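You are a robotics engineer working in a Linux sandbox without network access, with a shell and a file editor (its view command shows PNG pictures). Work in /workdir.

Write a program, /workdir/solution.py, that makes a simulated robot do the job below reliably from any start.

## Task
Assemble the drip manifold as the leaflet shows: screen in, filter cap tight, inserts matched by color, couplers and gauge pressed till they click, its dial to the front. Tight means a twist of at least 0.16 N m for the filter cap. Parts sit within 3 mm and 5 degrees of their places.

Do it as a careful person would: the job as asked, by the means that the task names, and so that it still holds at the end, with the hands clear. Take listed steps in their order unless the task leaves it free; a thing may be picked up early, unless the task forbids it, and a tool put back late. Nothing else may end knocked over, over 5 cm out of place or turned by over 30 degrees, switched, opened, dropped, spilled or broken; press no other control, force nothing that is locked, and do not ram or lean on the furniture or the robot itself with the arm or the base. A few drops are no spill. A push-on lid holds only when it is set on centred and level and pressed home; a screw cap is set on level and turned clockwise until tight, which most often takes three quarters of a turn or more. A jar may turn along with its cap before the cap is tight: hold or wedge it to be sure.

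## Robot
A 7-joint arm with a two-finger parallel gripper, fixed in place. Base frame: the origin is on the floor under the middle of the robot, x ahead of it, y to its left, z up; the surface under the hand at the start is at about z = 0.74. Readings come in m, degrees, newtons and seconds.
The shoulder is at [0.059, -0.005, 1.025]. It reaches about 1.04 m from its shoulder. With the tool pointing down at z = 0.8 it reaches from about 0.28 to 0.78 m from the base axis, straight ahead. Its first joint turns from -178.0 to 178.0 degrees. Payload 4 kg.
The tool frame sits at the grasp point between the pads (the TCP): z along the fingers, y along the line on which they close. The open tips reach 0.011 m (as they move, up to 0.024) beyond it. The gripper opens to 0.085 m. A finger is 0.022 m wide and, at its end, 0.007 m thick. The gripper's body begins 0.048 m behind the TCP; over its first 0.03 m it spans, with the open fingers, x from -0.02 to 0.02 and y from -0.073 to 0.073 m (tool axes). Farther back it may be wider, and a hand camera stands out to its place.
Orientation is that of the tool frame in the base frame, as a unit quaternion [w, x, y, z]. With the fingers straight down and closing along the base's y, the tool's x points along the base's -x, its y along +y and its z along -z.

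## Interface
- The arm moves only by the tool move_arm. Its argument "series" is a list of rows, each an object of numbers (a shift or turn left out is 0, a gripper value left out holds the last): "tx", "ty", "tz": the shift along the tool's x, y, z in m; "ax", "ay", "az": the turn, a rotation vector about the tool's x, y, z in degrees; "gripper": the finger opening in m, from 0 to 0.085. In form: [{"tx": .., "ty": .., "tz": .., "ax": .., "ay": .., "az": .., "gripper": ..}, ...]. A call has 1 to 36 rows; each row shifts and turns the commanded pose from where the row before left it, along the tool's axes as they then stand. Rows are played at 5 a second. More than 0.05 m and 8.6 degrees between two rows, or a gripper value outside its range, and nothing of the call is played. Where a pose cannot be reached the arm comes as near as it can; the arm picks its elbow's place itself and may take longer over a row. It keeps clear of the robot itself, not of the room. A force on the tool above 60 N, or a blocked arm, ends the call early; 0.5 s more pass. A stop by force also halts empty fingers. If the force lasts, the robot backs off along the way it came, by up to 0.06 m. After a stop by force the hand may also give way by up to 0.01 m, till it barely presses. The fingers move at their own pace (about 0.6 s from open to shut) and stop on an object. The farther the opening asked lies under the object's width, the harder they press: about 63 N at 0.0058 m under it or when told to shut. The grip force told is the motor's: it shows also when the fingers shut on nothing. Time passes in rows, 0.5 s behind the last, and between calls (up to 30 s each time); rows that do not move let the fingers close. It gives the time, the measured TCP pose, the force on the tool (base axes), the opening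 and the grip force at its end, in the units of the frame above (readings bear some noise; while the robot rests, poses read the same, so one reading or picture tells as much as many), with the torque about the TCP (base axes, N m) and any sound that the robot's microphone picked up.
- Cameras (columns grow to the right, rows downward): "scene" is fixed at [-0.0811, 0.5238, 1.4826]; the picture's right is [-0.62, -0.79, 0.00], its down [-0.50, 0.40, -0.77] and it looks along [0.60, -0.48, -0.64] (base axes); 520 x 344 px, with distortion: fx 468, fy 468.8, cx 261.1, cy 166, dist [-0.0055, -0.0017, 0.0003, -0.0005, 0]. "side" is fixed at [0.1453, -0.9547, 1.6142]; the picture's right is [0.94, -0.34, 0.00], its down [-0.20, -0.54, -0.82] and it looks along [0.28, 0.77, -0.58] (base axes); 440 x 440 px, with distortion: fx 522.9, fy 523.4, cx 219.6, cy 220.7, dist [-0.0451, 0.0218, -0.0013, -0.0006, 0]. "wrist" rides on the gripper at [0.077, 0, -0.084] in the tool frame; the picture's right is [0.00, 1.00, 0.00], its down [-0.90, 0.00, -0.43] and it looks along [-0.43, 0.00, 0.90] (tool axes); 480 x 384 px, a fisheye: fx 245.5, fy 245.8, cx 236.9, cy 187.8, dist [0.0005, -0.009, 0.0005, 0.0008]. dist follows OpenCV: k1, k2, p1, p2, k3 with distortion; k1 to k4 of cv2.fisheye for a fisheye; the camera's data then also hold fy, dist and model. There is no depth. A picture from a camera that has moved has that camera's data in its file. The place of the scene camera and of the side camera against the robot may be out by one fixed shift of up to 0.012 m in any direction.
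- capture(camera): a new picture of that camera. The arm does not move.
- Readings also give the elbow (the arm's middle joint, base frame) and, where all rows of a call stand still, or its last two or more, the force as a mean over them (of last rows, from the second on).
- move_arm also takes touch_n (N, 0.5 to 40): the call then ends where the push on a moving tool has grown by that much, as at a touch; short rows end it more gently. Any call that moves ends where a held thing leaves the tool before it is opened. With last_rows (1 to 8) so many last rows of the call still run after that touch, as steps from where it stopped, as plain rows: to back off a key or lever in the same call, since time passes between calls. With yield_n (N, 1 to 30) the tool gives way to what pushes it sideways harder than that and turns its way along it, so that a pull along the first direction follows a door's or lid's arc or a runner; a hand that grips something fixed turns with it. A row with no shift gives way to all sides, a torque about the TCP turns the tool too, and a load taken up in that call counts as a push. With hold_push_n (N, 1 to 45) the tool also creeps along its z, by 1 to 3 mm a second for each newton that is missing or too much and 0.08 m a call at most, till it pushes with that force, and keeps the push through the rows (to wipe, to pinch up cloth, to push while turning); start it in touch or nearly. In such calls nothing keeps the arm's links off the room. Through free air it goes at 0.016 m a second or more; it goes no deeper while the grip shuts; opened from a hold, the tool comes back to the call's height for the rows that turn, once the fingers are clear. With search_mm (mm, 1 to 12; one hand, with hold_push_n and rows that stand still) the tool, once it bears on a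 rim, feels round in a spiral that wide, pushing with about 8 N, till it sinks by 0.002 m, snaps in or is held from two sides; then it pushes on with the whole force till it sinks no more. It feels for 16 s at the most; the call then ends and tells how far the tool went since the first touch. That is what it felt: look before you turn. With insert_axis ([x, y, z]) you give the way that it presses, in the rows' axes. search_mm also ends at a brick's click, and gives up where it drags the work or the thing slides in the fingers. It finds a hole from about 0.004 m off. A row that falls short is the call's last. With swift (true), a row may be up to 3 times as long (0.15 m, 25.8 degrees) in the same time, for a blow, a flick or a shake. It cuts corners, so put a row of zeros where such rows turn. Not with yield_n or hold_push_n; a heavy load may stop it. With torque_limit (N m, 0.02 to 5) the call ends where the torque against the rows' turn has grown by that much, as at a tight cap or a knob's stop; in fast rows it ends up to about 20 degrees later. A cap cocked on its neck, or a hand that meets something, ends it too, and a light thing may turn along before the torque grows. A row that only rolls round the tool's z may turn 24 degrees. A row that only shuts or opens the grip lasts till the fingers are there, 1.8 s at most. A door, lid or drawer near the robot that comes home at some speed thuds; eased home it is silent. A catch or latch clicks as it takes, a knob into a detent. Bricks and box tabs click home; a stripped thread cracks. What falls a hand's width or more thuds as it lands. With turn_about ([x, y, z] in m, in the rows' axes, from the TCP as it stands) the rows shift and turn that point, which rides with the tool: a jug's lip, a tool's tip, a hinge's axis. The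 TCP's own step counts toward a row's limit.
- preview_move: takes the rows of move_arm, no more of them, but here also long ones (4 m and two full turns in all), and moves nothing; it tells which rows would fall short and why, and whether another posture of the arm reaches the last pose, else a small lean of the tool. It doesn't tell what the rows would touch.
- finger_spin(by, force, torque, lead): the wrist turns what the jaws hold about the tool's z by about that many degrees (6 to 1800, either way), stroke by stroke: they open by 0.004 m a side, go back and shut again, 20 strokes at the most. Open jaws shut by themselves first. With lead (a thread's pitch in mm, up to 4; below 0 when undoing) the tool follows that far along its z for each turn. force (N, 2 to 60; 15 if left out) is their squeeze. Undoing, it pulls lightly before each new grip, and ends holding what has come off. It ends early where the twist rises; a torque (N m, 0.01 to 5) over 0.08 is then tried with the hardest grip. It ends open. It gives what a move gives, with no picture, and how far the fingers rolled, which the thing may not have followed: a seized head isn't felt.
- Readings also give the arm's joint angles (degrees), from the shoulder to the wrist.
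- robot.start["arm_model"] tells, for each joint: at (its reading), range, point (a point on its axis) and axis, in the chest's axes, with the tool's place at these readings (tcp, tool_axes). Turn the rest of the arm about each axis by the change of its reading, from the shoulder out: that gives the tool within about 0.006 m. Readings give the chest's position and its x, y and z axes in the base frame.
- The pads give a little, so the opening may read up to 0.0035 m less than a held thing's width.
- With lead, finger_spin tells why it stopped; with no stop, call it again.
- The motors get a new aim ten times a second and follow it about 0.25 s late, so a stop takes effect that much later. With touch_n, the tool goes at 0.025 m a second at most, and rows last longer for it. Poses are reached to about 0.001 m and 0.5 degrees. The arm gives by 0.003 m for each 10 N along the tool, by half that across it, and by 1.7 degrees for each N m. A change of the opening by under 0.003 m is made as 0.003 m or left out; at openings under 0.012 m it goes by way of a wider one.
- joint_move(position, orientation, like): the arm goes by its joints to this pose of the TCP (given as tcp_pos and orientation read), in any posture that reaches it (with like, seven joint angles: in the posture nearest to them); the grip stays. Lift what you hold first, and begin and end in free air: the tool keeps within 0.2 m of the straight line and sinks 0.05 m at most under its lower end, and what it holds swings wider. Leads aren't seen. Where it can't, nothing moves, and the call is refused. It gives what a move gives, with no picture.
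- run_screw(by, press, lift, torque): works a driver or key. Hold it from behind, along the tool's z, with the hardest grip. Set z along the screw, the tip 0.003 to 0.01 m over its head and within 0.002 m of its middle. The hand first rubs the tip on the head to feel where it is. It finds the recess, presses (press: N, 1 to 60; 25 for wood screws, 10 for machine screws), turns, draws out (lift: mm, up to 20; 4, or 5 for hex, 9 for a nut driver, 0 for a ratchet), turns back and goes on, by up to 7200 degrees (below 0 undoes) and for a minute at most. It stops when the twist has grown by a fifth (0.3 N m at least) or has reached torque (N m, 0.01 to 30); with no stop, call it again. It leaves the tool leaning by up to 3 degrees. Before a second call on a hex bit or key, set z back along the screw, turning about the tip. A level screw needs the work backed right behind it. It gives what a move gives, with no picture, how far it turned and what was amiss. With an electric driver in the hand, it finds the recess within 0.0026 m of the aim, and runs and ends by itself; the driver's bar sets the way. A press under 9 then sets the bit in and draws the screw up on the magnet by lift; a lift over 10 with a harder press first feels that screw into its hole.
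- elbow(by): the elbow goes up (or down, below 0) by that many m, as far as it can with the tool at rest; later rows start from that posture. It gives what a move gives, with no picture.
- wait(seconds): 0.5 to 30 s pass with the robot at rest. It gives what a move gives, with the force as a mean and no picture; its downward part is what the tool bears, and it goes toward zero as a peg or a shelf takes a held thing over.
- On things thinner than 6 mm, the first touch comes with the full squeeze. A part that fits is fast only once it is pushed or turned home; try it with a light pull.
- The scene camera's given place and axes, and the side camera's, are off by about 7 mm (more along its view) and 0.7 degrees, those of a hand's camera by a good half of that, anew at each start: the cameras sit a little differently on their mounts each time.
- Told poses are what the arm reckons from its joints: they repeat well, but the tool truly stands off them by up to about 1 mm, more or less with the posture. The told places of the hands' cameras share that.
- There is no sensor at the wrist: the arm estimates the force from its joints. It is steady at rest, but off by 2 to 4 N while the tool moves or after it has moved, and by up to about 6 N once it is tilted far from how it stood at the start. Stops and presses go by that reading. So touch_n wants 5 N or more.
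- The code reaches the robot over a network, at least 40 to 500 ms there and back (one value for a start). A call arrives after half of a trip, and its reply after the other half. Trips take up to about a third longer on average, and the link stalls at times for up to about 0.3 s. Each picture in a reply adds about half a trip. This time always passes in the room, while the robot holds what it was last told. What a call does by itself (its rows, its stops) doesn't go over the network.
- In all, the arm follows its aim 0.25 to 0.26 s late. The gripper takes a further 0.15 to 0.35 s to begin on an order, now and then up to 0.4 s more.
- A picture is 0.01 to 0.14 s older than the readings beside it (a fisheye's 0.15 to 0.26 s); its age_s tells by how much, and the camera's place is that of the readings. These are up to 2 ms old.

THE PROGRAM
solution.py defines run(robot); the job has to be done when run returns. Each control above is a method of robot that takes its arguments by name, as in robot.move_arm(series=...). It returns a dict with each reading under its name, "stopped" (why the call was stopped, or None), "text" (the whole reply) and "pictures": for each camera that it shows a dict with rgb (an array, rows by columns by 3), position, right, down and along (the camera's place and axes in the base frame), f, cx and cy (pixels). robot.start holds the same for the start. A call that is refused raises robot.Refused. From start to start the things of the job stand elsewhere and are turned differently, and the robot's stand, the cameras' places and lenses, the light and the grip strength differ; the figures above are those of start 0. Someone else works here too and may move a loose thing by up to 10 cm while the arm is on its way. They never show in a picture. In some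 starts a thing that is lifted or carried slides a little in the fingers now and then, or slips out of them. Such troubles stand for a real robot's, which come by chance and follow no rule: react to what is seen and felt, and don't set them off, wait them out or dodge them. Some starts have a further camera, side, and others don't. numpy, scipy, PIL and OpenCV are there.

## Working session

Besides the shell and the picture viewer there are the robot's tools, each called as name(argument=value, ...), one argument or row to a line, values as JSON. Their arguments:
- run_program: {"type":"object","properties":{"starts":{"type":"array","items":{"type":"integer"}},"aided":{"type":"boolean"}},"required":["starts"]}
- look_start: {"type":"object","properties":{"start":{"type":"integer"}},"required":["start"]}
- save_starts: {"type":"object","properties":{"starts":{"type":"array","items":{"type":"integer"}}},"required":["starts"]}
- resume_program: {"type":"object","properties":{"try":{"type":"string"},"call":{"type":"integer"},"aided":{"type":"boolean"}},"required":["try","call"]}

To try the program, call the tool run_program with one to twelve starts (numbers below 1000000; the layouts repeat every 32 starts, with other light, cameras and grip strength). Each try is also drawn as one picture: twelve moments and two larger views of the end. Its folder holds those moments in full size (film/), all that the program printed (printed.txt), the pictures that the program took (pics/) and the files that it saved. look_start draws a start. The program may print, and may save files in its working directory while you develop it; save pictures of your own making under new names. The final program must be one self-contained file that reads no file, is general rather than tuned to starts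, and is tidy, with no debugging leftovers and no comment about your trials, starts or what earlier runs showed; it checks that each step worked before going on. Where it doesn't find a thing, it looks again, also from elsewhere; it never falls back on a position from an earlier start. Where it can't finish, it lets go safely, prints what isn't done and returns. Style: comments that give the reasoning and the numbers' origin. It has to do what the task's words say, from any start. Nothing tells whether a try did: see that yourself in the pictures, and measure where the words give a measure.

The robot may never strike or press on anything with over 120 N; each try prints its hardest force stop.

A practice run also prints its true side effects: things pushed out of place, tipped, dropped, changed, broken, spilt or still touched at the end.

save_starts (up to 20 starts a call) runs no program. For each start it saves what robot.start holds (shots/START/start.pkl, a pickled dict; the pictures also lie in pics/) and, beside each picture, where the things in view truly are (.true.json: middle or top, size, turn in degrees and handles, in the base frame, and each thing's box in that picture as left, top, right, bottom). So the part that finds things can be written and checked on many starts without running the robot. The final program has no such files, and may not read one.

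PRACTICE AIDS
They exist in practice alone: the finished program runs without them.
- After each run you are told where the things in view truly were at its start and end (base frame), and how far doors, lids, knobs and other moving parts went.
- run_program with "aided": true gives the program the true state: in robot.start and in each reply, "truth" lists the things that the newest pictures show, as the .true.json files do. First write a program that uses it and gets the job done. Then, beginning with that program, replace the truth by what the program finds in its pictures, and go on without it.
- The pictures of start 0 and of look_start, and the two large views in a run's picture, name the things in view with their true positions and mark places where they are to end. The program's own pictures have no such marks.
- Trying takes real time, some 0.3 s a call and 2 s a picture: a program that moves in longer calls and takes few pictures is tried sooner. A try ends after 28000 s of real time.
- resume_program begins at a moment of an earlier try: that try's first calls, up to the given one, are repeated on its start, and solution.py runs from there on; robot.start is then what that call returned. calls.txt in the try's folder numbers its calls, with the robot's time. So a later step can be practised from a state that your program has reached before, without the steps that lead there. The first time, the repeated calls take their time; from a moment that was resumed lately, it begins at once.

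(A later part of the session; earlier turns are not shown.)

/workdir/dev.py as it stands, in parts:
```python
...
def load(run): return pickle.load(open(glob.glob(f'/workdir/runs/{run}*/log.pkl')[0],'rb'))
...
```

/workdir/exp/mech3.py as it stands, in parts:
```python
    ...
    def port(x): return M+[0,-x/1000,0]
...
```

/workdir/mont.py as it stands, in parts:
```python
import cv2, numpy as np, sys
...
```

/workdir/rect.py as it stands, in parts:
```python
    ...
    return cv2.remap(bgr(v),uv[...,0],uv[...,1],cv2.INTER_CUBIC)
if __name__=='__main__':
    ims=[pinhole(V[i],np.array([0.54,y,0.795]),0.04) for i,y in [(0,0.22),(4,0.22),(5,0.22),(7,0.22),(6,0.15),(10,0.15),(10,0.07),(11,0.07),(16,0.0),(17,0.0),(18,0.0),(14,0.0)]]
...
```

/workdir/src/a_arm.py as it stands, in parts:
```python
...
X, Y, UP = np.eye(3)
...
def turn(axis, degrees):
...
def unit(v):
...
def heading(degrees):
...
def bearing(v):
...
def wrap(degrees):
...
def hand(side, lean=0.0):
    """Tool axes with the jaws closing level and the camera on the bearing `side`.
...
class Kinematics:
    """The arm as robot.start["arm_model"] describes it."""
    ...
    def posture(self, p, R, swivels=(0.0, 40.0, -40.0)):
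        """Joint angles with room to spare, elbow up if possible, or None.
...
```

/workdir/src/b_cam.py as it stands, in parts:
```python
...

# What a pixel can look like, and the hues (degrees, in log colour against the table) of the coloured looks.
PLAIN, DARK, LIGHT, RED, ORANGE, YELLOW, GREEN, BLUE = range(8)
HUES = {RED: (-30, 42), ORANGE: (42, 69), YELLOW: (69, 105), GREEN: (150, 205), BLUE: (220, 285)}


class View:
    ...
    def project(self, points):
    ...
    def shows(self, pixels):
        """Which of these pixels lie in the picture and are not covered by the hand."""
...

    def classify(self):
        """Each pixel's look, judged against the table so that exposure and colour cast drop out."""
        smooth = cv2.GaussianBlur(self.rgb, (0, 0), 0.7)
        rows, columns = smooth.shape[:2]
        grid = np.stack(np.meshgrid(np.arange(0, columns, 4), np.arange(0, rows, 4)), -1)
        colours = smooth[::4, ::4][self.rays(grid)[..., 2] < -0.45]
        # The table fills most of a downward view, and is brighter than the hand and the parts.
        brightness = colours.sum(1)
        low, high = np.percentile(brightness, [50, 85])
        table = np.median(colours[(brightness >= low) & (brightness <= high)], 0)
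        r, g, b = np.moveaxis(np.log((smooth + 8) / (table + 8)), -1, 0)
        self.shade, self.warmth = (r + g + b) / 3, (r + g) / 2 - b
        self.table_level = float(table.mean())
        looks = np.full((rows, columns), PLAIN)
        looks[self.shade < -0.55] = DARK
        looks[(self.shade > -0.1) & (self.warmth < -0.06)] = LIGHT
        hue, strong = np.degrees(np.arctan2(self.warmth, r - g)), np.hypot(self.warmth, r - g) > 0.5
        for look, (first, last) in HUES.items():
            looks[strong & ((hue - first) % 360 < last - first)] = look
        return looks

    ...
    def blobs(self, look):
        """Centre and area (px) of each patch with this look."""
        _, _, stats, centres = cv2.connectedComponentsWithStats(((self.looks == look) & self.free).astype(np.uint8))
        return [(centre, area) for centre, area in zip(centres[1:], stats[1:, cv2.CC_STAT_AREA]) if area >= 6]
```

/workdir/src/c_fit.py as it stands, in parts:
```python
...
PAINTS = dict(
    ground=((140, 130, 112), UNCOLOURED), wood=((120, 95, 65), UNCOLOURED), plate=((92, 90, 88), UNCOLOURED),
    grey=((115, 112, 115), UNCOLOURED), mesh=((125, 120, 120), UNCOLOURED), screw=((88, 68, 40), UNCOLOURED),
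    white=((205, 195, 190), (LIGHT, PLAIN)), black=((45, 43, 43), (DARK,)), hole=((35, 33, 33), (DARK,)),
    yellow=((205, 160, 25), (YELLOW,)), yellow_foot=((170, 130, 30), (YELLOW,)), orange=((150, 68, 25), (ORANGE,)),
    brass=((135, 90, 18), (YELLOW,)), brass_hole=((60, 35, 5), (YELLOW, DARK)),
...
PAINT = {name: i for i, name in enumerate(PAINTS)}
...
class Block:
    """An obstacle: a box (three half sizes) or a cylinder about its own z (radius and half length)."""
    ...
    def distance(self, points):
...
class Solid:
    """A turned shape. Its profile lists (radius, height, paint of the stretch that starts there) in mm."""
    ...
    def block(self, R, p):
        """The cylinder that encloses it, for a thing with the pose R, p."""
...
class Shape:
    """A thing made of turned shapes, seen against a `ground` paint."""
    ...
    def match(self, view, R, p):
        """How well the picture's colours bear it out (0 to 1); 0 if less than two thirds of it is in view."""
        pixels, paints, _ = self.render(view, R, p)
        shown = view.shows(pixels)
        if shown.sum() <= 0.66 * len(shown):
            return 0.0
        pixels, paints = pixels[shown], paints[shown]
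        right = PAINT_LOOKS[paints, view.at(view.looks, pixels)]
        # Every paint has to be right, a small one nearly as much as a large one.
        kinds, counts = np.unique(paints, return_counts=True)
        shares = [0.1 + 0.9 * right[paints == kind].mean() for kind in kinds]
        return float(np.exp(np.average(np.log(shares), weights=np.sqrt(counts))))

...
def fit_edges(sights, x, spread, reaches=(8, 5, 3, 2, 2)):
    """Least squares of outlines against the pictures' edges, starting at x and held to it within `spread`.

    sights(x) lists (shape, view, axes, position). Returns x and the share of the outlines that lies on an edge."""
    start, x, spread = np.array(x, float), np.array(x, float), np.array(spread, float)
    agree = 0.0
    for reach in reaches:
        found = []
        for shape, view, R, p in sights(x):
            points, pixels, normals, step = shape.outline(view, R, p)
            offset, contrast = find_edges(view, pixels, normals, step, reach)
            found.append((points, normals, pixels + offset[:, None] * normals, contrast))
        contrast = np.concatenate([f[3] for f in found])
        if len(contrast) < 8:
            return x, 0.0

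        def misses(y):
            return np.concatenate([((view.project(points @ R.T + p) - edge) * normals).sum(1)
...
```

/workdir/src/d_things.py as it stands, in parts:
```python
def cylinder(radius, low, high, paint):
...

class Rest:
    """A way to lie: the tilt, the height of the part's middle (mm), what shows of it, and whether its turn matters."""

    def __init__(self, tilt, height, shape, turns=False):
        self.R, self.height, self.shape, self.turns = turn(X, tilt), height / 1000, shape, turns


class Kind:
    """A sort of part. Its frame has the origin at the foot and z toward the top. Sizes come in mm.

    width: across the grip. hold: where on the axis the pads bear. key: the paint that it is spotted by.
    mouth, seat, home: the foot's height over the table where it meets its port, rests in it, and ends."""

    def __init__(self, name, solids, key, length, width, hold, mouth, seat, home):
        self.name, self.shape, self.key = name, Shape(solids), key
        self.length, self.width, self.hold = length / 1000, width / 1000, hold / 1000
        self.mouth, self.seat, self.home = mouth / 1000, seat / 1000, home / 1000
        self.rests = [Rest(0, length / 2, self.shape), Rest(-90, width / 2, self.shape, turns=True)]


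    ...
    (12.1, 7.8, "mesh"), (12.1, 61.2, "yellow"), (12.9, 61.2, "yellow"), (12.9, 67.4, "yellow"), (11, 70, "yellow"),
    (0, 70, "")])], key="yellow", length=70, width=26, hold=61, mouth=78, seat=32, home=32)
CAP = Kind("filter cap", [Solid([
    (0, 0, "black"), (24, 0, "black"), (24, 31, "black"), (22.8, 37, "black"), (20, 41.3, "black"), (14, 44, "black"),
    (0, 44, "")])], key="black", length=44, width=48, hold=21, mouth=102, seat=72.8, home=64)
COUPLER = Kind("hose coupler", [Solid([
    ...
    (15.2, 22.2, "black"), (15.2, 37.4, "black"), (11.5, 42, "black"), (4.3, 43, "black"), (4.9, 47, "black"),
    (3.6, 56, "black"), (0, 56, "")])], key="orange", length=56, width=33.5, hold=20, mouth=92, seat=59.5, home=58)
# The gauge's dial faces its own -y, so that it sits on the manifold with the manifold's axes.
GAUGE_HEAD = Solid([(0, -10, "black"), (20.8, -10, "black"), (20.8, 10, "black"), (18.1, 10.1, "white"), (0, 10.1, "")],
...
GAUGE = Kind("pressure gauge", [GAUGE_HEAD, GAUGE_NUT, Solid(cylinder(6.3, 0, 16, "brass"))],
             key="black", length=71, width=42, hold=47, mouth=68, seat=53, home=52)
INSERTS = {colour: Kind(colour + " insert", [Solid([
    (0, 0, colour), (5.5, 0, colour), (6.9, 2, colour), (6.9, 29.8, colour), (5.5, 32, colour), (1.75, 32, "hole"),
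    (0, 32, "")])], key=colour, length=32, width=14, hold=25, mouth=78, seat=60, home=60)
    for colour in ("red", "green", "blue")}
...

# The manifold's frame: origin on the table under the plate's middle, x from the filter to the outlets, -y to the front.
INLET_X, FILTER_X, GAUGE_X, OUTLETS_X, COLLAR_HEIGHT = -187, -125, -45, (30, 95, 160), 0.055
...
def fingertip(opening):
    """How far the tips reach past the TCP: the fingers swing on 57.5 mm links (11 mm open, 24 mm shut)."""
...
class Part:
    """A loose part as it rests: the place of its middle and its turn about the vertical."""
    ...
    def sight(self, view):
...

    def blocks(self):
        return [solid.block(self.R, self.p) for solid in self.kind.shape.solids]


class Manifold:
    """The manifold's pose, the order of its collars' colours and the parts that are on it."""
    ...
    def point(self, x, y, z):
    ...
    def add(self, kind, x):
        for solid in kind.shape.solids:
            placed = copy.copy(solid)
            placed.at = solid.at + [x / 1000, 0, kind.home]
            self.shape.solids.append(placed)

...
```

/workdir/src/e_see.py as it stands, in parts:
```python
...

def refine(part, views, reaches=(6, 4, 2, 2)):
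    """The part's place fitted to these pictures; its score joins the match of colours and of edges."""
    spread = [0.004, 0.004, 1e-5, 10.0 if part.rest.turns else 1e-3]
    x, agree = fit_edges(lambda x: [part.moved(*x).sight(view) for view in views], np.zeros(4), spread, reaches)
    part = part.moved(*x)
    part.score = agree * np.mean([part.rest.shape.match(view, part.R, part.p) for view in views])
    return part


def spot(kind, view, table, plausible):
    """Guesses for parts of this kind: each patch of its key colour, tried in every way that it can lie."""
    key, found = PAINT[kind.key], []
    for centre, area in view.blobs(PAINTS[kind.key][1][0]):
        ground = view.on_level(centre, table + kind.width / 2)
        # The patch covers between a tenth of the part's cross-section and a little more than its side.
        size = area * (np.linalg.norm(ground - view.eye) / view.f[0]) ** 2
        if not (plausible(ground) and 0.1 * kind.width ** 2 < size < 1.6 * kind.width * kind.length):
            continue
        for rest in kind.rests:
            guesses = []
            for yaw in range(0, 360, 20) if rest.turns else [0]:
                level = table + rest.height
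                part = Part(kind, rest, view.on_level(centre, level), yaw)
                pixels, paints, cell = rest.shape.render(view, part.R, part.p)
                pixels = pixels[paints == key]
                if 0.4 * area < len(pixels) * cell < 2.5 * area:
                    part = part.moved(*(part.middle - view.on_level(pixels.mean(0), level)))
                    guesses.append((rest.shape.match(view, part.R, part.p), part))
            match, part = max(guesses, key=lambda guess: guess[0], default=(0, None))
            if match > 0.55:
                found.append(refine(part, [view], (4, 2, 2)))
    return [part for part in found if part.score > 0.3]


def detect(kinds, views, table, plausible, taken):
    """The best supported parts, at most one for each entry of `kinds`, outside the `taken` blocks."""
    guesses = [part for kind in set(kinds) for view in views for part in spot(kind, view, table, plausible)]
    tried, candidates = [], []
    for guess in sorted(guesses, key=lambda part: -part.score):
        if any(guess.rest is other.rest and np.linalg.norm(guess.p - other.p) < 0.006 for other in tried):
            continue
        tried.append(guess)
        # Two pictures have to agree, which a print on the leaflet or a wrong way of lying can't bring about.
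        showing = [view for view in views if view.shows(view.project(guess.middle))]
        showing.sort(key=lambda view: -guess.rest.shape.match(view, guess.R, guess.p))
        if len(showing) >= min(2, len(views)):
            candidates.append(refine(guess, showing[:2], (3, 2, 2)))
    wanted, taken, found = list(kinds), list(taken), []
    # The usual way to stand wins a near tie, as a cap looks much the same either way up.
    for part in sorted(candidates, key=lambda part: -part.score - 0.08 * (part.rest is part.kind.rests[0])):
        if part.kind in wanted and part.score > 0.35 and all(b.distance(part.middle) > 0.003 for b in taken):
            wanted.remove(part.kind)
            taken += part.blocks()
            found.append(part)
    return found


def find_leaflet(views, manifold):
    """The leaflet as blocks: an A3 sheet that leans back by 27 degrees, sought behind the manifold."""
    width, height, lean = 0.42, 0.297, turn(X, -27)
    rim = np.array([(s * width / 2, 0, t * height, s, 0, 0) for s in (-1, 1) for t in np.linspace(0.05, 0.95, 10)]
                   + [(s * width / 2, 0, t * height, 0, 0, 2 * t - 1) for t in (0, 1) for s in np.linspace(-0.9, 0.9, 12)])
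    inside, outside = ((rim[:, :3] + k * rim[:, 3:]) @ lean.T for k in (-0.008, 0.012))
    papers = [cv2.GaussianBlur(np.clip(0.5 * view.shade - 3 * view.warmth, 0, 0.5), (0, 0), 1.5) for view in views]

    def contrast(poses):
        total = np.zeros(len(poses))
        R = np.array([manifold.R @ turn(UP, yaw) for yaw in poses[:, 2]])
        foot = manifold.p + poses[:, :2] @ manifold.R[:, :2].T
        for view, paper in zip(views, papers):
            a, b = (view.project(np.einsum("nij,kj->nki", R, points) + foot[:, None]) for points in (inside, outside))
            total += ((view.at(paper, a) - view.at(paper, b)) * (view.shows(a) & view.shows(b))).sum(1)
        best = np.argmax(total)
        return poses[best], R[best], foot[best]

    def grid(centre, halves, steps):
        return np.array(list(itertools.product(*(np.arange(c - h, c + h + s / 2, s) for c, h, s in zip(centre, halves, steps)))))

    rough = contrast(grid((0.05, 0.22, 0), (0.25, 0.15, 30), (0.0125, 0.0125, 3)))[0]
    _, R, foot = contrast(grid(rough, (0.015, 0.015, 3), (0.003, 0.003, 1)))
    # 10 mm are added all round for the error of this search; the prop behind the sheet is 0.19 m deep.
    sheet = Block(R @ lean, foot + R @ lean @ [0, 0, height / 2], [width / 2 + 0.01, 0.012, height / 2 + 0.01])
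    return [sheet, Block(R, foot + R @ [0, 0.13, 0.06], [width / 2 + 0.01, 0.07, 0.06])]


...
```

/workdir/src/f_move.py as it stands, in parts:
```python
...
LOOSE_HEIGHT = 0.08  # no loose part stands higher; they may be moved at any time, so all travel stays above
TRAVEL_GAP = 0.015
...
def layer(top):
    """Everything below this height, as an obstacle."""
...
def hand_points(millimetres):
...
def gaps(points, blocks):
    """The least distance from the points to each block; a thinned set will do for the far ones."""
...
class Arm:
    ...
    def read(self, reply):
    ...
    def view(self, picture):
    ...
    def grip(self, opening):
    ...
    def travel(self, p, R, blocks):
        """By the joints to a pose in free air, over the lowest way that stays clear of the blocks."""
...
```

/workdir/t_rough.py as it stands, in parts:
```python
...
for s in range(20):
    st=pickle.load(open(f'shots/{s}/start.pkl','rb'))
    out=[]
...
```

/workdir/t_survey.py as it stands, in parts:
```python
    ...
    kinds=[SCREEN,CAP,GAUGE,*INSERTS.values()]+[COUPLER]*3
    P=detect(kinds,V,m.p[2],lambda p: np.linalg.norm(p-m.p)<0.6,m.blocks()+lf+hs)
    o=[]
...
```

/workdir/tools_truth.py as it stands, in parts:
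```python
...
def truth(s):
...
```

View /workdir/view/a.png

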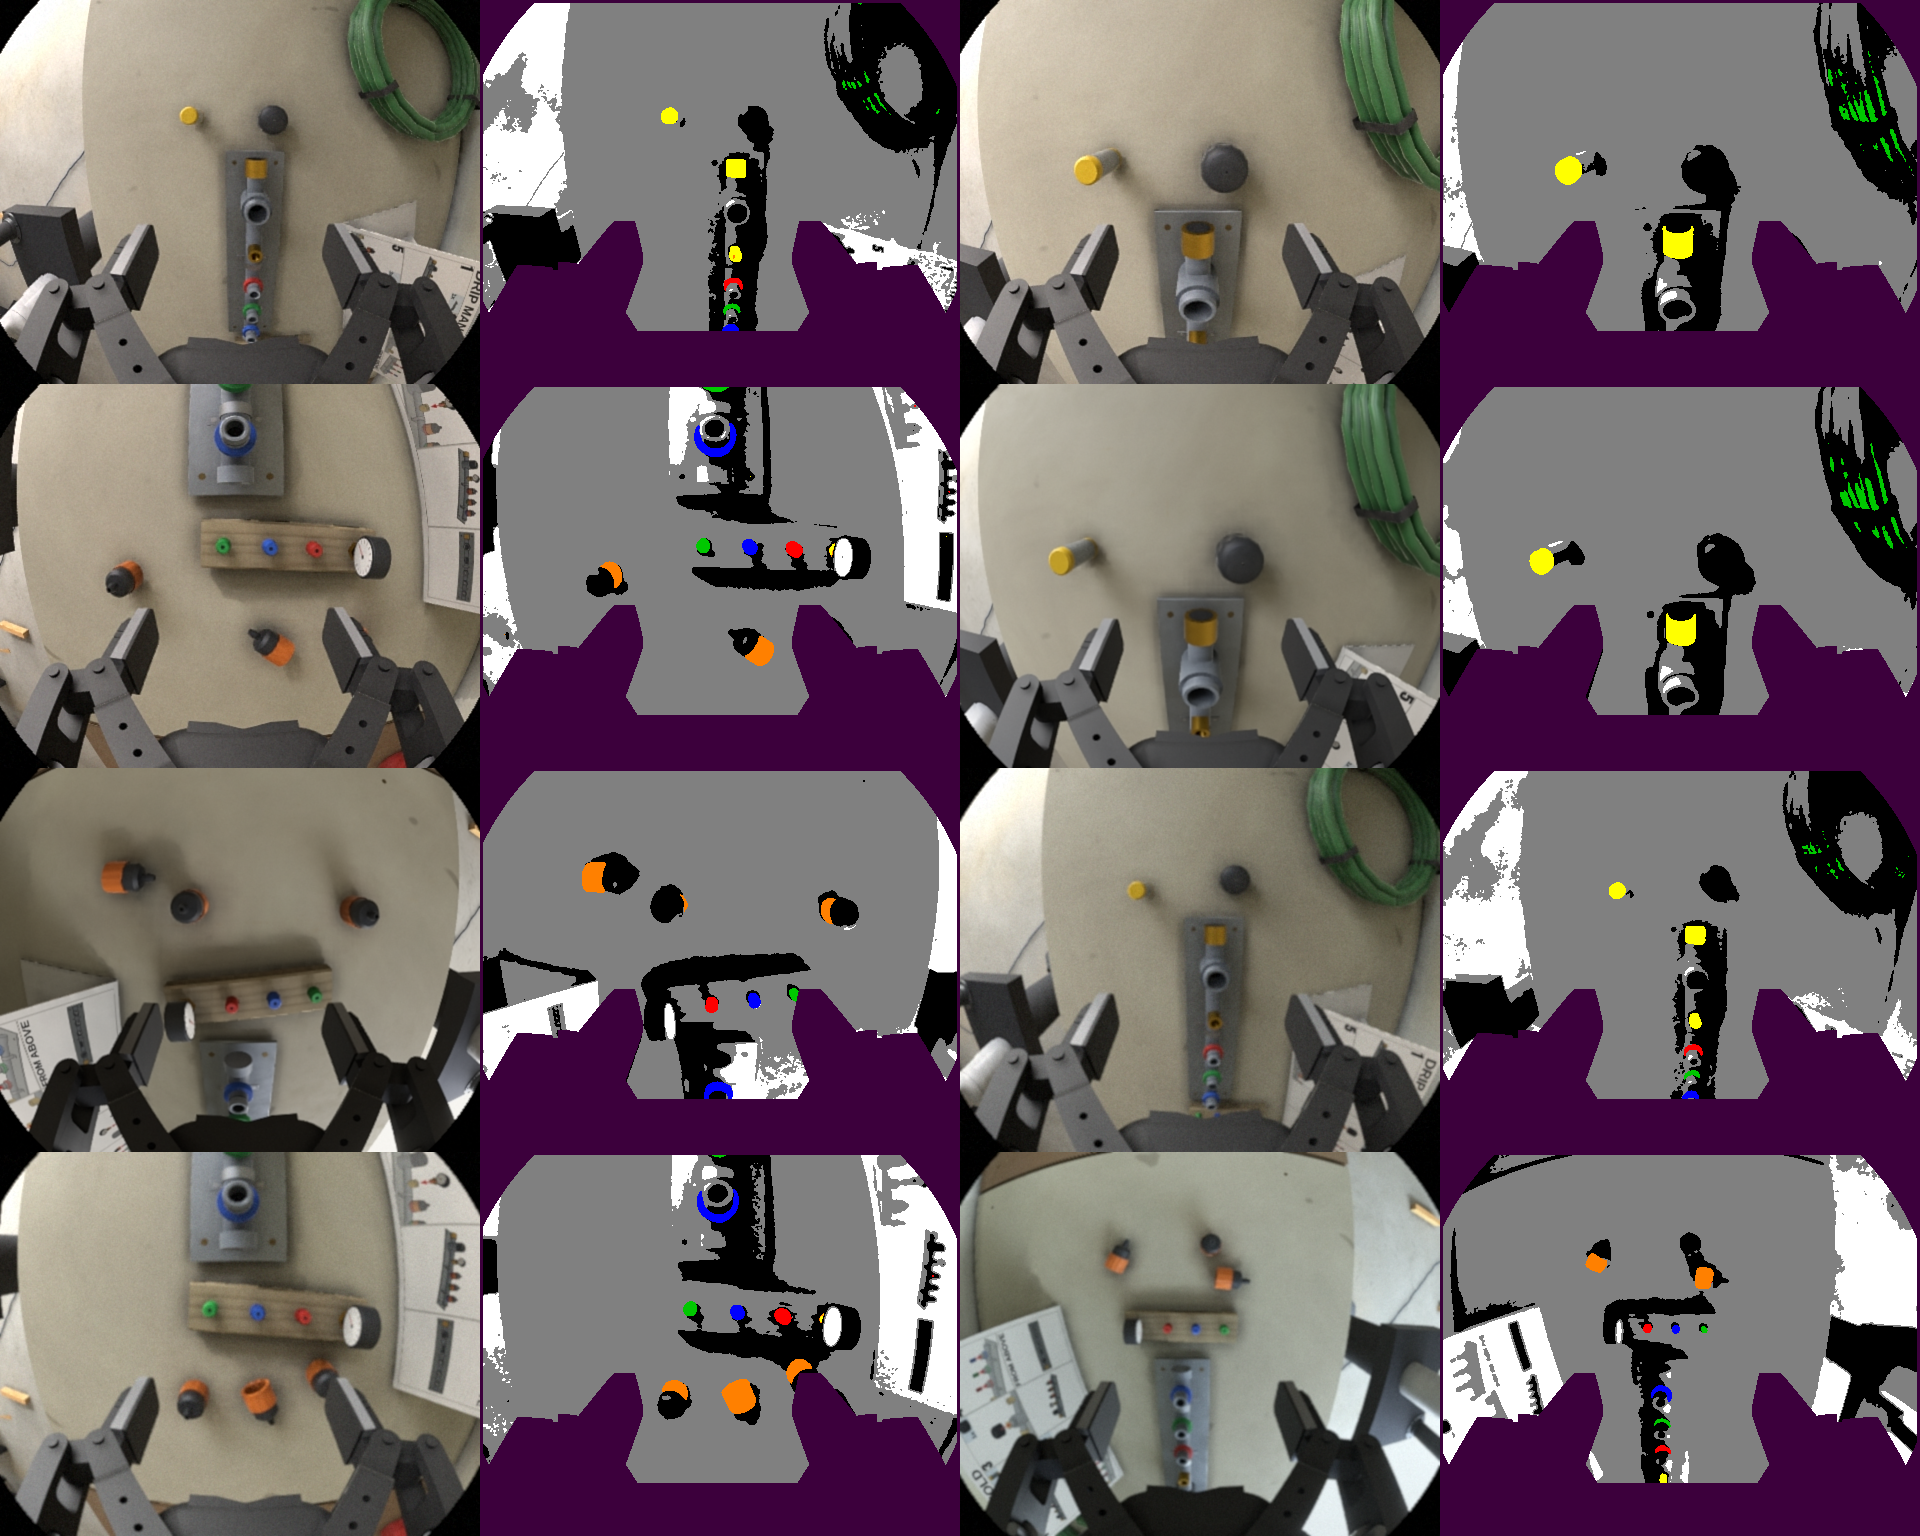

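```bash
cd /workdir; python3 - <<'E'
f='/workdir/src/b_cam.py'; s=open(f).read()
s=s.replace('''# What a pixel can look like, and the hues (degrees, in log colour against the table) of the coloured looks.
PLAIN, DARK, LIGHT, RED, ORANGE, YELLOW, GREEN, BLUE = range(8)
HUES = {RED: (-30, 42), ORANGE: (42, 69), YELLOW: (69, 105), GREEN: (150, 205), BLUE: (220, 285)}
''','''# What a pixel can look like. The coloured looks have a range of hue (degrees, in log colour against the table)
# and a least strength, which is low for green because the hose is dull.
PLAIN, DARK, LIGHT, RED, ORANGE, YELLOW, GREEN, BLUE = range(8)
HUES = {RED: (-30, 42, 0.5), ORANGE: (42, 69, 0.5), YELLOW: (69, 105, 0.5), GREEN: (145, 205, 0.3), BLUE: (220, 285, 0.5)}
''')
s=s.replace('''        hue, strong = np.degrees(np.arctan2(self.warmth, r - g)), np.hypot(self.warmth, r - g) > 0.5
        for look, (first, last) in HUES.items():
            looks[strong & ((hue - first) % 360 < last - first)] = look
''','''        hue, strength = np.degrees(np.arctan2(self.warmth, r - g)), np.hypot(self.warmth, r - g)
        for look, (first, last, least) in HUES.items():
            looks[(strength > least) & ((hue - first) % 360 < last - first)] = look
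''')
s=s.replace('''        _, _, stats, centres = cv2.connectedComponentsWithStats(((self.looks == look) & self.free).astype(np.uint8))
        return [(centre, area) for centre, area in zip(centres[1:], stats[1:, cv2.CC_STAT_AREA]) if area >= 6]
''','''        masks, found = [((self.looks == look) & self.free).astype(np.uint8)], []
        if look == DARK:
            # Shadows keep the table's warm colour and black plastic doesn't. It runs into the grey plate at
            # some levels of darkness and falls apart at others, so several are tried.
            masks = [cv2.morphologyEx(masks[0] & (self.warmth < -0.04) & (self.shade < level), cv2.MORPH_OPEN, np.ones((4, 4)))
                     for level in (-0.6, -0.85, -1.1)]
        for mask in masks:
            _, _, stats, centres = cv2.connectedComponentsWithStats(mask)
            found += [(centre, area) for centre, area in zip(centres[1:], stats[1:, cv2.CC_STAT_AREA])
                      if area >= 6 and all(np.linalg.norm(centre - other) > 2 for other, _ in found)]
        return found
''')
open(f,'w').write(s)
f='/workdir/src/d_things.py'; s=open(f).read()
s=s.replace('key: the paint that','keys: the paints that').replace('solids, key, length','solids, keys, length').replace('self.key = name, Shape(solids), key','self.keys = name, Shape(solids), keys')
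s=s.replace('key="yellow"','keys=["yellow"]').replace('key="black", length=44','keys=["black"], length=44').replace('key="orange"','keys=["orange"]').replace('key="black", length=71','keys=["white", "black"], length=71').replace('key=colour','keys=[colour]')
open(f,'w').write(s)
f='/workdir/src/e_see.py'; s=open(f).read()
s=s.replace('''    key, found = PAINT[kind.key], []
    for centre, area in view.blobs(PAINTS[kind.key][1][0]):
''','''    found = []
    for key, centre, area in [(PAINT[key], *blob) for key in kind.keys for blob in view.blobs(PAINTS[key][1][0])]:
''').replace("each patch of its key colour","each patch of a key colour")
open(f,'w').write(s)
E
sed -i 's/lambda p: np.linalg.norm(p-m.p)<0.6/lambda p: np.linalg.norm(p-m.p)<0.6 and all(b.distance(p)>0 for b in lf+hs)/' t_survey.py; python3 t_survey.py | grep -v man
```

```text
   leaflet [0.002 0.002] 1.0 hose [array([-0.006, -0.   ,  0.002])]
   9 coupler/0 0.76 [-2 -2  1]; green/0 0.75 [-1  0  1]; cap/0 0.72 [-1 -1  1]; coupler/0 0.69 [-1  0  1]; coupler/1 0.77 [-1  0  1] -170; red/0 0.63 [-1 -1  1]; gauge/0 0.58 [-1 -1  1] -2; screen/0 0.54 [-1 -1  1]; blue/0 0.54 [-2  0  1]
   time 1.4 1.1 23.7
   leaflet [0.004 0.006] 0.1 hose [array([-0.005,  0.001,  0.001])]
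   9 green/0 0.70 [1 0 0]; gauge/0 0.67 [2 0 0] -1; cap/0 0.66 [0 2 0]; coupler/0 0.64 [1 1 0]; red/0 0.55 [1 0 0]; blue/0 0.55 [1 1 0]; screen/0 0.51 [0 1 0]; coupler/1 0.58 [1 0 1] -180; coupler/1 0.49 [-1 -1  1] 180
   time 1.4 1.1 22.6
   leaflet [0.004 0.007] 1.1 hose [array([-0.015,  0.   ,  0.001])]
   9 gauge/0 0.84 [0 0 0] 0; cap/0 0.78 [0 0 0]; coupler/0 0.76 [ 1 -1  0]; red/0 0.69 [1 0 0]; coupler/0 0.69 [1 0 0]; blue/0 0.67 [1 0 0]; green/0 0.65 [1 0 0]; coupler/1 0.71 [1 0 1] -179; screen/0 0.52 [0 0 0]
   time 1.6 1.1 21.1
   leaflet [ 0.001 -0.002] -0.2 hose [array([-0.011, -0.   ,  0.001])]
   9 gauge/0 0.74 [-3 -1  1] -3; green/0 0.70 [-2  0  0]; coupler/0 0.69 [-2  1  0]; cap/0 0.68 [-2  0  0]; red/0 0.65 [-1  2  0]; coupler/0 0.65 [-1  1  0]; coupler/1 0.71 [-3 -1  1] -180; blue/0 0.60 [-2  0  0]; screen/0 0.55 [ 0 -1  0]
   time 1.4 1.0 21.8
   leaflet [0.005 0.002] 0.1 hose [array([-0.005, -0.008,  0.001])]
   9 coupler/0 0.85 [-1  3  0]; gauge/0 0.79 [0 2 0] -0; coupler/0 0.77 [1 2 0]; screen/0 0.74 [-2  1  0]; green/0 0.70 [0 2 0]; coupler/0 0.68 [1 2 0]; red/0 0.64 [0 2 0]; cap/0 0.63 [-1  2  0]; blue/0 0.61 [0 1 0]
   time 1.3 1.0 21.5
   leaflet [0.004 0.004] -0.9 hose [array([-0.015, -0.   ,  0.001])]
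   9 screen/0 0.84 [-1  0  0]; cap/0 0.79 [-1  0  0]; coupler/0 0.76 [ 0 -1  0]; coupler/0 0.74 [0 0 0]; green/0 0.74 [0 0 0]; coupler/0 0.72 [0 0 0]; red/0 0.66 [-1 -1  0]; gauge/0 0.64 [1 0 1] -179; blue/0 0.63 [ 0 -1  0]
   time 1.4 1.0 21.7
   leaflet [0.005 0.003] -0.1 hose [array([-0.005, -0.01 , -0.   ])]
   9 screen/0 0.80 [ 1  0 -1]; green/0 0.78 [ 0  0 -1]; gauge/0 0.74 [ 1 -1 -1] 0; coupler/0 0.67 [ 0  0 -1]; blue/0 0.64 [ 0  0 -1]; coupler/0 0.63 [ 1  0 -1]; red/0 0.62 [ 1 -1 -1]; coupler/1 0.64 [0 0 0] 179; cap/0 0.56 [ 0  2 -1]
   time 1.3 0.9 19.3
   leaflet [0.007 0.006] 0.0 hose [array([-0.005,  0.001,  0.001])]
   9 cap/0 0.76 [0 1 0]; gauge/0 0.74 [0 0 0] -0; coupler/0 0.64 [1 1 0]; coupler/0 0.60 [1 1 0]; blue/0 0.58 [0 0 0]; green/0 0.56 [0 0 0]; red/0 0.56 [ 0 -1  0]; coupler/1 0.56 [ 2 -2  1] -179; screen/0 0.46 [0 1 0]
   time 1.2 0.9 19.1
   leaflet [0.007 0.002] -0.1 hose [array([-0.014, -0.   ,  0.001])]
   9 cap/0 0.82 [1 1 0]; coupler/0 0.73 [ 0 -1  0]; gauge/0 0.72 [ 0 -1  0] -0; coupler/0 0.72 [ 0 -1  0]; coupler/0 0.72 [ 0 -1  0]; screen/0 0.72 [0 0 0]; green/0 0.68 [0 0 0]; red/0 0.68 [ 0 -1  0]; blue/0 0.64 [ 0 -1  0]
   time 1.3 0.9 19.7
   leaflet [0.005 0.004] 1.2 hose [array([-0.014,  0.002,  0.   ])]
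   9 coupler/0 0.78 [ 2  2 -1]; coupler/0 0.75 [ 1  2 -1]; gauge/0 0.74 [1 2 0] -0; screen/0 0.71 [ 0  1 -1]; cap/0 0.71 [-1  2 -1]; red/0 0.70 [ 1  2 -1]; green/0 0.65 [ 2  2 -1]; coupler/1 0.70 [1 0 0] 180; blue/0 0.52 [ 1  3 -1]
   time 1.3 1.0 21.2
```

```bash
cd /workdir; python3 - <<'E'
f='/workdir/src/c_fit.py'; s=open(f).read()
s=s.replace("0 if less than two thirds of it is in view","0 if less than half of it is in view").replace("shown.sum() <= 0.66 * len(shown)","shown.sum() <= 0.5 * len(shown)")
open(f,'w').write(s)

f='/workdir/src/d_things.py'; s=open(f).read()
a=s.index('class Rest:'); b=s.index("# The manifold's frame")
s=s[:a]+'''def above(height, profile):
    """The stretch of a profile that stands out of a hole which is this deep."""
    kept = [point for point in profile if point[1] > height]
    radius, _, paint = profile[-len(kept) - 1]
    return Solid([(radius, height, paint)] + kept)


class Rest:
    """A way to lie: the tilt, the height of the part's middle (mm), what shows of it, and whether its turn matters."""

    def __init__(self, tilt, height, shape, turns=False):
        self.R, self.height, self.shape, self.turns = turn(X, tilt), height / 1000, shape, turns


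class Kind:
    """A sort of part. Its frame has the origin at the foot and z toward the top. Sizes come in mm.

    proud: what shows of it in its port. keys: the paints that it is spotted by. width: across the grip.
    hold: where on the axis the pads bear. mouth, seat, home: the foot's height over the table where it meets
    its port, where it rests in it loosely, and where it ends."""

    def __init__(self, name, solids, proud, keys, length, width, hold, mouth, seat, home):
        self.name, self.shape, self.keys = name, Shape(solids), keys
        self.length, self.width, self.hold = length / 1000, width / 1000, hold / 1000
        self.mouth, self.seat, self.home = mouth / 1000, seat / 1000, home / 1000
        self.standing, self.lying = Rest(0, length / 2, self.shape), Rest(-90, width / 2, self.shape, turns=True)
        self.in_port = Rest(0, seat + length / 2, Shape(proud or solids, "plate"))
        self.in_holder, self.rests = None, [self.standing, self.lying]


# The profiles were measured in close-ups from several sides, the depths by touch.
SCREEN_PROFILE = [
    (0, 0, "yellow_foot"), (11, 0, "yellow_foot"), (12.5, 2, "yellow_foot"), (12.5, 7.8, "yellow_foot"), (12.1, 7.8, "mesh"),
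    (12.1, 61.2, "yellow"), (12.9, 61.2, "yellow"), (12.9, 67.4, "yellow"), (11, 70, "yellow"), (0, 70, "")]
SCREEN = Kind("filter screen", [Solid(SCREEN_PROFILE)], [above(46, SCREEN_PROFILE)], ["yellow"],
              length=70, width=26, hold=62, mouth=78, seat=32, home=32)
CAP = Kind("filter cap", [Solid([
    (0, 0, "black"), (24, 0, "black"), (24, 31, "black"), (22.8, 37, "black"), (20, 41.3, "black"), (14, 44, "black"),
    (0, 44, "")])], None, ["black"], length=44, width=48, hold=20, mouth=78, seat=72.8, home=64)
COUPLER = Kind("hose coupler", [Solid([
    (0, 8, "hole"), (12.5, 8, "hole"), (12.5, 0, "orange"), (16.9, 0, "orange"), (16.9, 22.2, "black"),
    (15.2, 22.2, "black"), (15.2, 37.4, "black"), (11.5, 42, "black"), (4.3, 43, "black"), (4.9, 47, "black"),
    (3.6, 56, "black"), (0, 56, "")])], None, ["orange"], length=56, width=33.5, hold=16, mouth=92, seat=59.5, home=58)
for sort in (SCREEN, CAP):
    sort.rests.append(Rest(180, 500 * sort.length, sort.shape))

# The gauge's dial faces its own -y, so that it sits on the manifold with the manifold's axes.
GAUGE_TOP = [
    Solid([(0, -10, "black"), (20.8, -10, "black"), (20.8, 10, "black"), (18.1, 10.1, "white"), (0, 10.1, "")], (0, 0, 50.2), -Y),
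    Solid([(6, 16, "brass"), (9.4, 16, "brass"), (9.4, 23, "brass"), (5, 23, "black"), (5, 30, "")])]
GAUGE = Kind("pressure gauge", GAUGE_TOP + [Solid(cylinder(6.3, 0, 16, "brass"))], GAUGE_TOP, ["white", "black"],
             length=71, width=42, hold=50, mouth=68, seat=53, home=52)
# The holder is 22 mm high; the gauge stands 6 mm over the table in it and the inserts 5 mm.
GAUGE.in_holder, GAUGE.lying = Rest(0, 6 + 35.5, Shape(GAUGE_TOP, "wood"), turns=True), Rest(-90, 10, GAUGE.shape, turns=True)
GAUGE.rests, GAUGE.in_port.turns = [GAUGE.in_holder, GAUGE.lying, Rest(90, 10, GAUGE.shape, turns=True)], True


def insert(c):
    profile = [(0, 0, c), (5.5, 0, c), (6.9, 2, c), (6.9, 29.8, c), (5.5, 32, c), (1.75, 32, "hole"), (0, 32, "")]
    kind = Kind(c + " insert", [Solid(profile)], [above(17.5, profile)], [c],
                length=32, width=14, hold=26, mouth=78, seat=60, home=60)
    kind.in_holder = Rest(0, 5 + 16, Shape([above(17, profile)], "wood"))
    kind.rests.insert(0, kind.in_holder)
    return kind


INSERTS = {colour: insert(colour) for colour in ("red", "green", "blue")}

'''+s[b:]
open(f,'w').write(s)

f='/workdir/src/e_see.py'; s=open(f).read()
a=s.index('def refine('); b=s.index('def spot(')
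s=s[:a]+'''def port_shift(manifold, x, view):
    """How far this picture shows a port off its known place: the told pose errs by a millimetre with the posture."""
    pivot = manifold.point(x, 0, 0.07)

    def sights(y):
        R = cv2.Rodrigues(y[3:])[0]
        return [(manifold.shape, view, R @ manifold.R, pivot + y[:3] + R @ (manifold.p - pivot))]

    y, agree = fit_edges(sights, np.zeros(6), [0.001] * 3 + [0.002] * 3, (4, 3, 2, 2))
    return y[:3] if agree > 0.35 else np.zeros(3)


def refine(part, views, reaches, across=0.004, up=0.0005):
    """The part's place fitted to these pictures; its score joins the match of colours and of edges."""
    spread = [across, across, up, 10.0 if part.rest.turns else 1e-3]
    x, agree = fit_edges(lambda x: [part.moved(*x).sight(view) for view in views], np.zeros(4), spread, reaches)
    part = part.moved(*x)
    part.score = agree * np.mean([part.match(view) for view in views])
    return part


'''+s[b:]
a=s.index('def detect('); b=s.index('def find_leaflet(')
s=s[:a]+'''def detect(kinds, views, table, plausible, taken):
    """The best supported parts, at most one for each entry of `kinds`, outside the `taken` blocks."""
    guesses = [part for kind in dict.fromkeys(kinds) for view in views for part in spot(kind, view, table, plausible)]
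    tried, ranked = [], []
    for guess in sorted(guesses, key=lambda part: -part.score):
        if any(guess.rest is other.rest and np.abs(guess.p - other.p).max() < 0.006 and abs(wrap(guess.yaw - other.yaw)) < 30
               for other in tried):
            continue
        tried.append(guess)
        # Two pictures have to agree, which a print on the leaflet or a wrong way of lying can't bring about.
        showing = sorted((view for view in views if view.faces(guess.middle)), key=lambda view: -guess.match(view))
        if len(showing) >= 2:
            part = refine(guess, showing[:2], (3, 2, 2))
            # Rivals for one spot are ranked by all pictures. The usual way to stand wins a near tie,
            # as a cap looks much the same either way up.
            rank = part.score / 2 + np.mean([part.match(view) for view in showing]) + 0.06 * (part.rest is part.kind.rests[0])
            ranked.append((rank, part))
    wanted, taken, found = list(kinds), list(taken), []
    for _, part in sorted(ranked, key=lambda entry: -entry[0]):
        if part.kind in wanted and part.score > 0.35 and all(block.distance(part.middle) > 0.003 for block in taken):
            wanted.remove(part.kind)
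            taken += part.blocks()
            found.append(part)
    return found


'''+s[b:]
s=s.replace("guesses.append((rest.shape.match(view, part.R, part.p), part))","guesses.append((part.match(view), part))")
open(f,'w').write(s)

f='/workdir/src/d_things.py'; s=open(f).read()
s=s.replace('''    def blocks(self):
        return [solid.block(self.R, self.p) for solid in self.kind.shape.solids]
''','''    def match(self, view):
        return self.rest.shape.match(view, self.R, self.p)

    def blocks(self):
        return [solid.block(self.R, self.p) for solid in self.kind.shape.solids]
''')
s=s.replace("placed.at = solid.at + [x / 1000, 0, kind.home]","placed.at = solid.at + [x, 0, kind.home]")
open(f,'w').write(s)
f='/workdir/src/b_cam.py'; s=open(f).read()
s=s.replace('''    def classify(self):''','''    def faces(self, point):
        """Whether it shows this point from above; at under 30 degrees, too much else gets in the way."""
        return bool(self.shows(self.project(point))) and unit(point - self.eye)[2] < -0.5

    def classify(self):''')
open(f,'w').write(s)
E
cat > src/g_plan.py <<'E'


class Bench:
    """What stands on the table, as far as it has been seen."""

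    def __init__(self, manifold, fixtures):
        self.manifold, self.fixtures, self.table = manifold, fixtures, manifold.p[2]
        self.parts, self.holder = [], []

    def blocks(self, but=None):
        loose = [block for part in self.parts if part is not but for block in part.blocks()]
        return self.manifold.blocks() + self.fixtures + self.holder + loose

    def travel_blocks(self):
        return self.blocks() + [layer(self.table + LOOSE_HEIGHT)]

    def plausible(self, point):
        return np.linalg.norm(point - self.manifold.p) < 0.7 and all(block.distance(point) > 0 for block in self.fixtures)

    def update(self, kinds, views):
        """Takes the loose parts from these pictures. Those that they don't account for stay where they were known."""
        found = detect(kinds, views, self.table, self.plausible, self.manifold.blocks() + self.fixtures)
        for old in sorted(self.parts, key=lambda part: sum(view.faces(part.middle) for view in views)):
            if (sum(part.kind is old.kind for part in found) < kinds.count(old.kind)
                    and all(np.linalg.norm(part.middle - old.middle) > 0.02 for part in found)):
                found.append(old)
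        self.parts = found
        # The holder, 190 by 50 by 22 mm, has the gauge 72 mm from its middle and the inserts in a row before the dial.
        held = [part for part in found if part.rest is part.kind.in_holder]
        for gauge in [part for part in held if part.kind is GAUGE]:
            row = -0.03 * gauge.R[:, 1]
            row = row + sum(part.p - gauge.p for part in held if unit(row) @ unit(part.p - gauge.p + 1e-9) > 0.97)
            centre = np.array([*gauge.p[:2], self.table + 0.011]) + 0.072 * heading(bearing(row))
            self.holder = [Block(turn(UP, bearing(row)), centre, [0.097, 0.027, 0.011])]

    def port_poses(self, kind, x):
        """The axes and foot of a part in its port. A small part may be let go 7 mm deep, to slide in by itself."""
        foot = self.manifold.point(x, 0, max(kind.seat, kind.mouth - 0.007) if kind.width < 0.02 else kind.seat)
        return [(self.manifold.R @ turn(UP, yaw), foot) for yaw in ([0] if kind is GAUGE else range(0, 360, 15))]

    def table_poses(self, kind, rest):
        """The same on the freest spot in front of the manifold. A part lies along it, so the wrist can lean either way."""
        spots = [self.manifold.point(x, y, rest.height) for x in np.arange(-0.14, 0.15, 0.02) for y in (-0.11, -0.125, -0.14)]
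        spot = max(spots, key=lambda spot: min(min(block.distance(spot) for block in self.blocks()), 0.075)
                   - 0.03 * np.linalg.norm(spot - self.manifold.p))
        turns = [self.manifold.R @ turn(UP, yaw) @ rest.R @ turn(UP, spin)
                 for yaw in ((90, -90) if rest.turns else [0]) for spin in range(0, 360, 180 if kind is GAUGE else 15)]
        return [(R, spot - R[:, 2] * kind.length / 2) for R in turns]


class Grasp:
    """A part's axes and foot in the tool frame."""

    def __init__(self, kind, R, p):
        self.kind, self.R, self.p = kind, R, p
        self.lean = math.degrees(math.acos(np.clip(-R[2, 2], -1, 1)))
        self.points = kind.shape.skin @ R.T + p

    def tool(self, R, p):
        """The TCP and the tool's axes that give the part the axes R and the foot p."""
        return p - R @ self.R.T @ self.p, R @ self.R.T

    def moved(self, x):
        """Shifted by x[:3] and turned by the rotation vector x[3:] about the spot where the pads bear."""
        pivot, R = self.p + self.kind.hold * self.R[:, 2], cv2.Rodrigues(np.array(x[3:], float))[0]
        return Grasp(self.kind, R @ self.R, pivot + x[:3] + R @ (self.p - pivot))


# Where a part may bear on the pads: across them and back from their tips (m), and what that costs against a deep,
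# central hold. A leaning hand needs the pads' corners for thin parts, or the tips would meet the table.
PADS = [(0, 0.009, 0), (0, 0.006, 0.4), (0.005, 0.005, 1), (-0.005, 0.005, 1), (0.007, 0.003, 2), (-0.007, 0.003, 2)]
PLAY = 0.016  # how much wider than a part the fingers come


def hover(p, R, body, blocks):
    """The lowest place straight above p from where the hand can travel."""
    for rise in np.arange(0, 0.3, 0.005):
        if gaps(body @ R.T + p + rise * UP, blocks).min() >= TRAVEL_GAP:
            break
    return p + rise * UP


def slant_cost(R):
    """Grows as the tool leaves the vertical, and faster as its jaws leave the level."""
    tilt, roll = math.degrees(math.acos(np.clip(-R[2, 2], -1, 1))), math.degrees(math.asin(min(abs(R[2, 1]), 1)))
    return (tilt / 32) ** 2 + (roll / 12) ** 2 if tilt < 71 and roll < 31 else np.inf


class Planner:
    """Chooses how to hold a part, so that the hand can come straight down both where it is and where it goes."""

    def __init__(self, kinematics, bench):
        self.kinematics, self.bench = kinematics, bench

    def pose_cost(self, p, R, kind, blocks):
        """How crowded and how awkward a pose is; inf where it can't be taken."""
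        points = np.vstack([hand_points(round(1000 * w)) for w in (kind.width, kind.width + PLAY)]) @ R.T + p
        lowest = points[:, 2].min() - self.bench.table
        if lowest < 0.0015 or (room := gaps(points, blocks)).min() < 0.0015:
            return np.inf
        # The hand also has to get there from the height at which it travels with the part.
        top = p + UP * max(0.05, LOOSE_HEIGHT + TRAVEL_GAP - lowest + 0.02)
        low, high = (self.kinematics.posture(at, R) for at in (p, top))
        if low is None or high is None or np.abs(high - low).max() > 45:
            return np.inf
        crowding = np.sum((np.maximum(0.012 - room, 0) / 0.005) ** 2)
        return crowding + (low[6] / 200) ** 2 + (low[4] / 80) ** 2 + abs(low[2]) / 80

    def best_place(self, grasp, poses):
        """The cost and the best one of these poses for a part that is held so."""
        best, blocks = (np.inf, None), self.bench.blocks()
        for R, p in sorted(poses, key=lambda pose: slant_cost(grasp.tool(*pose)[1])):
            tcp, tool = grasp.tool(R, p)
            if slant_cost(tool) < best[0]:
                cost = slant_cost(tool) + self.pose_cost(tcp, tool, grasp.kind, blocks)
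                best = min(best, (cost, (R, p)), key=lambda option: option[0])
        return best

    def best_grasp(self, part, poses=None):
        """The best grasp for taking the part to one of these poses, or (without them) for a straight hold. May be None."""
        kind, options = part.kind, []
        # The jaws close across the part's axis. The gauge is taken by its rim, which squares its dial to the hand.
        for side in (90, -90) if kind is GAUGE else range(0, 360, 15):
            for lean in range(-180, 180, 10) if poses else [0]:
                R = hand(side, lean).T
                # A part that is set in at a slant has to be gripped anew before it is pressed or turned.
                cost = slant_cost(part.R @ R.T) + (1.5 if lean else 0)
                for across, bite, extra in PADS if cost < np.inf else ():
                    grasp = Grasp(kind, R, np.array([across, 0, fingertip(kind.width) - bite]) - kind.hold * R[:, 2])
                    options.append((cost + extra, (side if kind is GAUGE else 0, lean, across, bite), grasp))
        least, best, places, blocks = np.inf, None, {}, self.bench.blocks(but=part)
        opened = hand_points(round(1000 * (kind.width + PLAY)))
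        for cost, key, grasp in sorted(options, key=lambda option: option[0]):
            if cost + places.get(key, 0) >= least:
                continue
            p, R = grasp.tool(part.R, part.p)
            cost += self.pose_cost(p, R, kind, blocks)
            if cost >= least or any(gaps(opened @ R.T + p + dz * UP, part.blocks()).min() < 0.002 for dz in (0, 0.01, 0.02)):
                continue
            if key not in places:
                places[key] = self.best_place(grasp, poses)[0] if poses else 0
            if cost + places[key] < least:
                least, best = cost + places[key], grasp
        return best
E
cat > t_plan.py <<'E'
from dev import *
def bench_from_truth(s):
    T=truth(s); st=pickle.load(open(f'shots/{s}/start.pkl','rb'))
    get=lambda n:[t for t in T if n in t['name']]
    t=get('manifold')[0]; m=Manifold([*t['centre'][:2],0.74],t['yaw'],('red','green','blue'))
    t=get('leaflet')[0]; R=turn(UP,t['yaw']); foot=np.array([*t['centre'][:2],0.74])-R[:,1]*0.0965; lean=turn(X,-27)
    fx=[Block(R @ lean, foot + R @ lean @ [0, 0, 0.1485], [0.22, 0.012, 0.1585]),Block(R, foot + R @ [0, 0.13, 0.06], [0.22, 0.07, 0.06]),Block(np.eye(3),m.point(-0.41,0.325,0.043),[0.175,0.045])]
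    b=Bench(m,fx)
    for k in [SCREEN,CAP,GAUGE,COUPLER,*INSERTS.values()]:
        for t in get(k.name.replace(' insert',' flow')):
            b.parts.append(Part(k,k.lying,[*t['centre'][:2],0.74+k.lying.height],t['yaw']+180) if t['tilt']>45 else Part(k,k.rests[0],t['centre'],t['yaw'] if k is GAUGE else 0))
    b.update([p.kind for p in b.parts],[])
    return b,Kinematics(st)
def desc(g,R,p,k):
    tcp,tool=g.tool(R,p); q=k.posture(tcp,tool)
    return 't%.0f%s r%.0f j7 %.0f j3 %.0f'%(np.degrees(np.arccos(-tool[2,2].clip(-1,1))),'L' if tool[2,0]<-0.01 else '',np.degrees(np.arcsin(tool[2,1])),q[6],q[2])
if __name__=='__main__':
  for s in eval(sys.argv[1]):
    b,k=bench_from_truth(s); pl=Planner(k,b); o=[]; t0=time.time()
    steps=[(SCREEN,-.125),(CAP,-.125)]+[(INSERTS[c],x/1000) for c,x in zip(b.manifold.colours,OUTLETS_X)]+[(COUPLER,x/1000) for x in OUTLETS_X]+[(GAUGE,-.045)]
    for kind,x in steps:
        part=min([p for p in b.parts if p.kind is kind],key=lambda p:np.linalg.norm(p.p[:2]))
        poses=b.port_poses(kind,x); g=pl.best_grasp(part,poses); tag=''
        for rest in (kind.standing,kind.lying):
            if g is None: poses=b.table_poses(kind,rest); g=pl.best_grasp(part,poses); tag='STAGE '
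        b.parts.remove(part)
        if g is None: o.append(kind.name+' NONE')
        elif g.lean>1 or kind is GAUGE: o.append('%s%s%s: %s -> %s'%(tag,kind.name.split()[1],'(ly)' if part.rest is kind.lying else '',desc(g,part.R,part.p,k),desc(g,*pl.best_place(g,poses)[1],k)))
        b.manifold.add(kind,x)
    print(s,'%.0fs'%(time.time()-t0),' | '.join(o),flush=True)
E
(python3 t_plan.py "range(0,10)" > /tmp/p0.txt 2>&1 &  python3 t_plan.py "range(10,20)" > /tmp/p1.txt 2>&1; wait); cat /tmp/p0.txt /tmp/p1.txt
```

```text
Traceback (most recent call last):
  File "/workdir/t_plan.py", line 19, in <module>
    b,k=bench_from_truth(s); pl=Planner(k,b); o=[]; t0=time.time()
        ~~~~~~~~~~~~~~~~^^^
  File "/workdir/t_plan.py", line 3, in bench_from_truth
    T=truth(s); st=pickle.load(open(f'shots/{s}/start.pkl','rb'))
      ^^^^^
NameError: name 'truth' is not defined
Traceback (most recent call last):
  File "/workdir/t_plan.py", line 19, in <module>
    b,k=bench_from_truth(s); pl=Planner(k,b); o=[]; t0=time.time()
        ~~~~~~~~~~~~~~~~^^^
  File "/workdir/t_plan.py", line 3, in bench_from_truth
    T=truth(s); st=pickle.load(open(f'shots/{s}/start.pkl','rb'))
      ^^^^^
NameError: name 'truth' is not defined
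```

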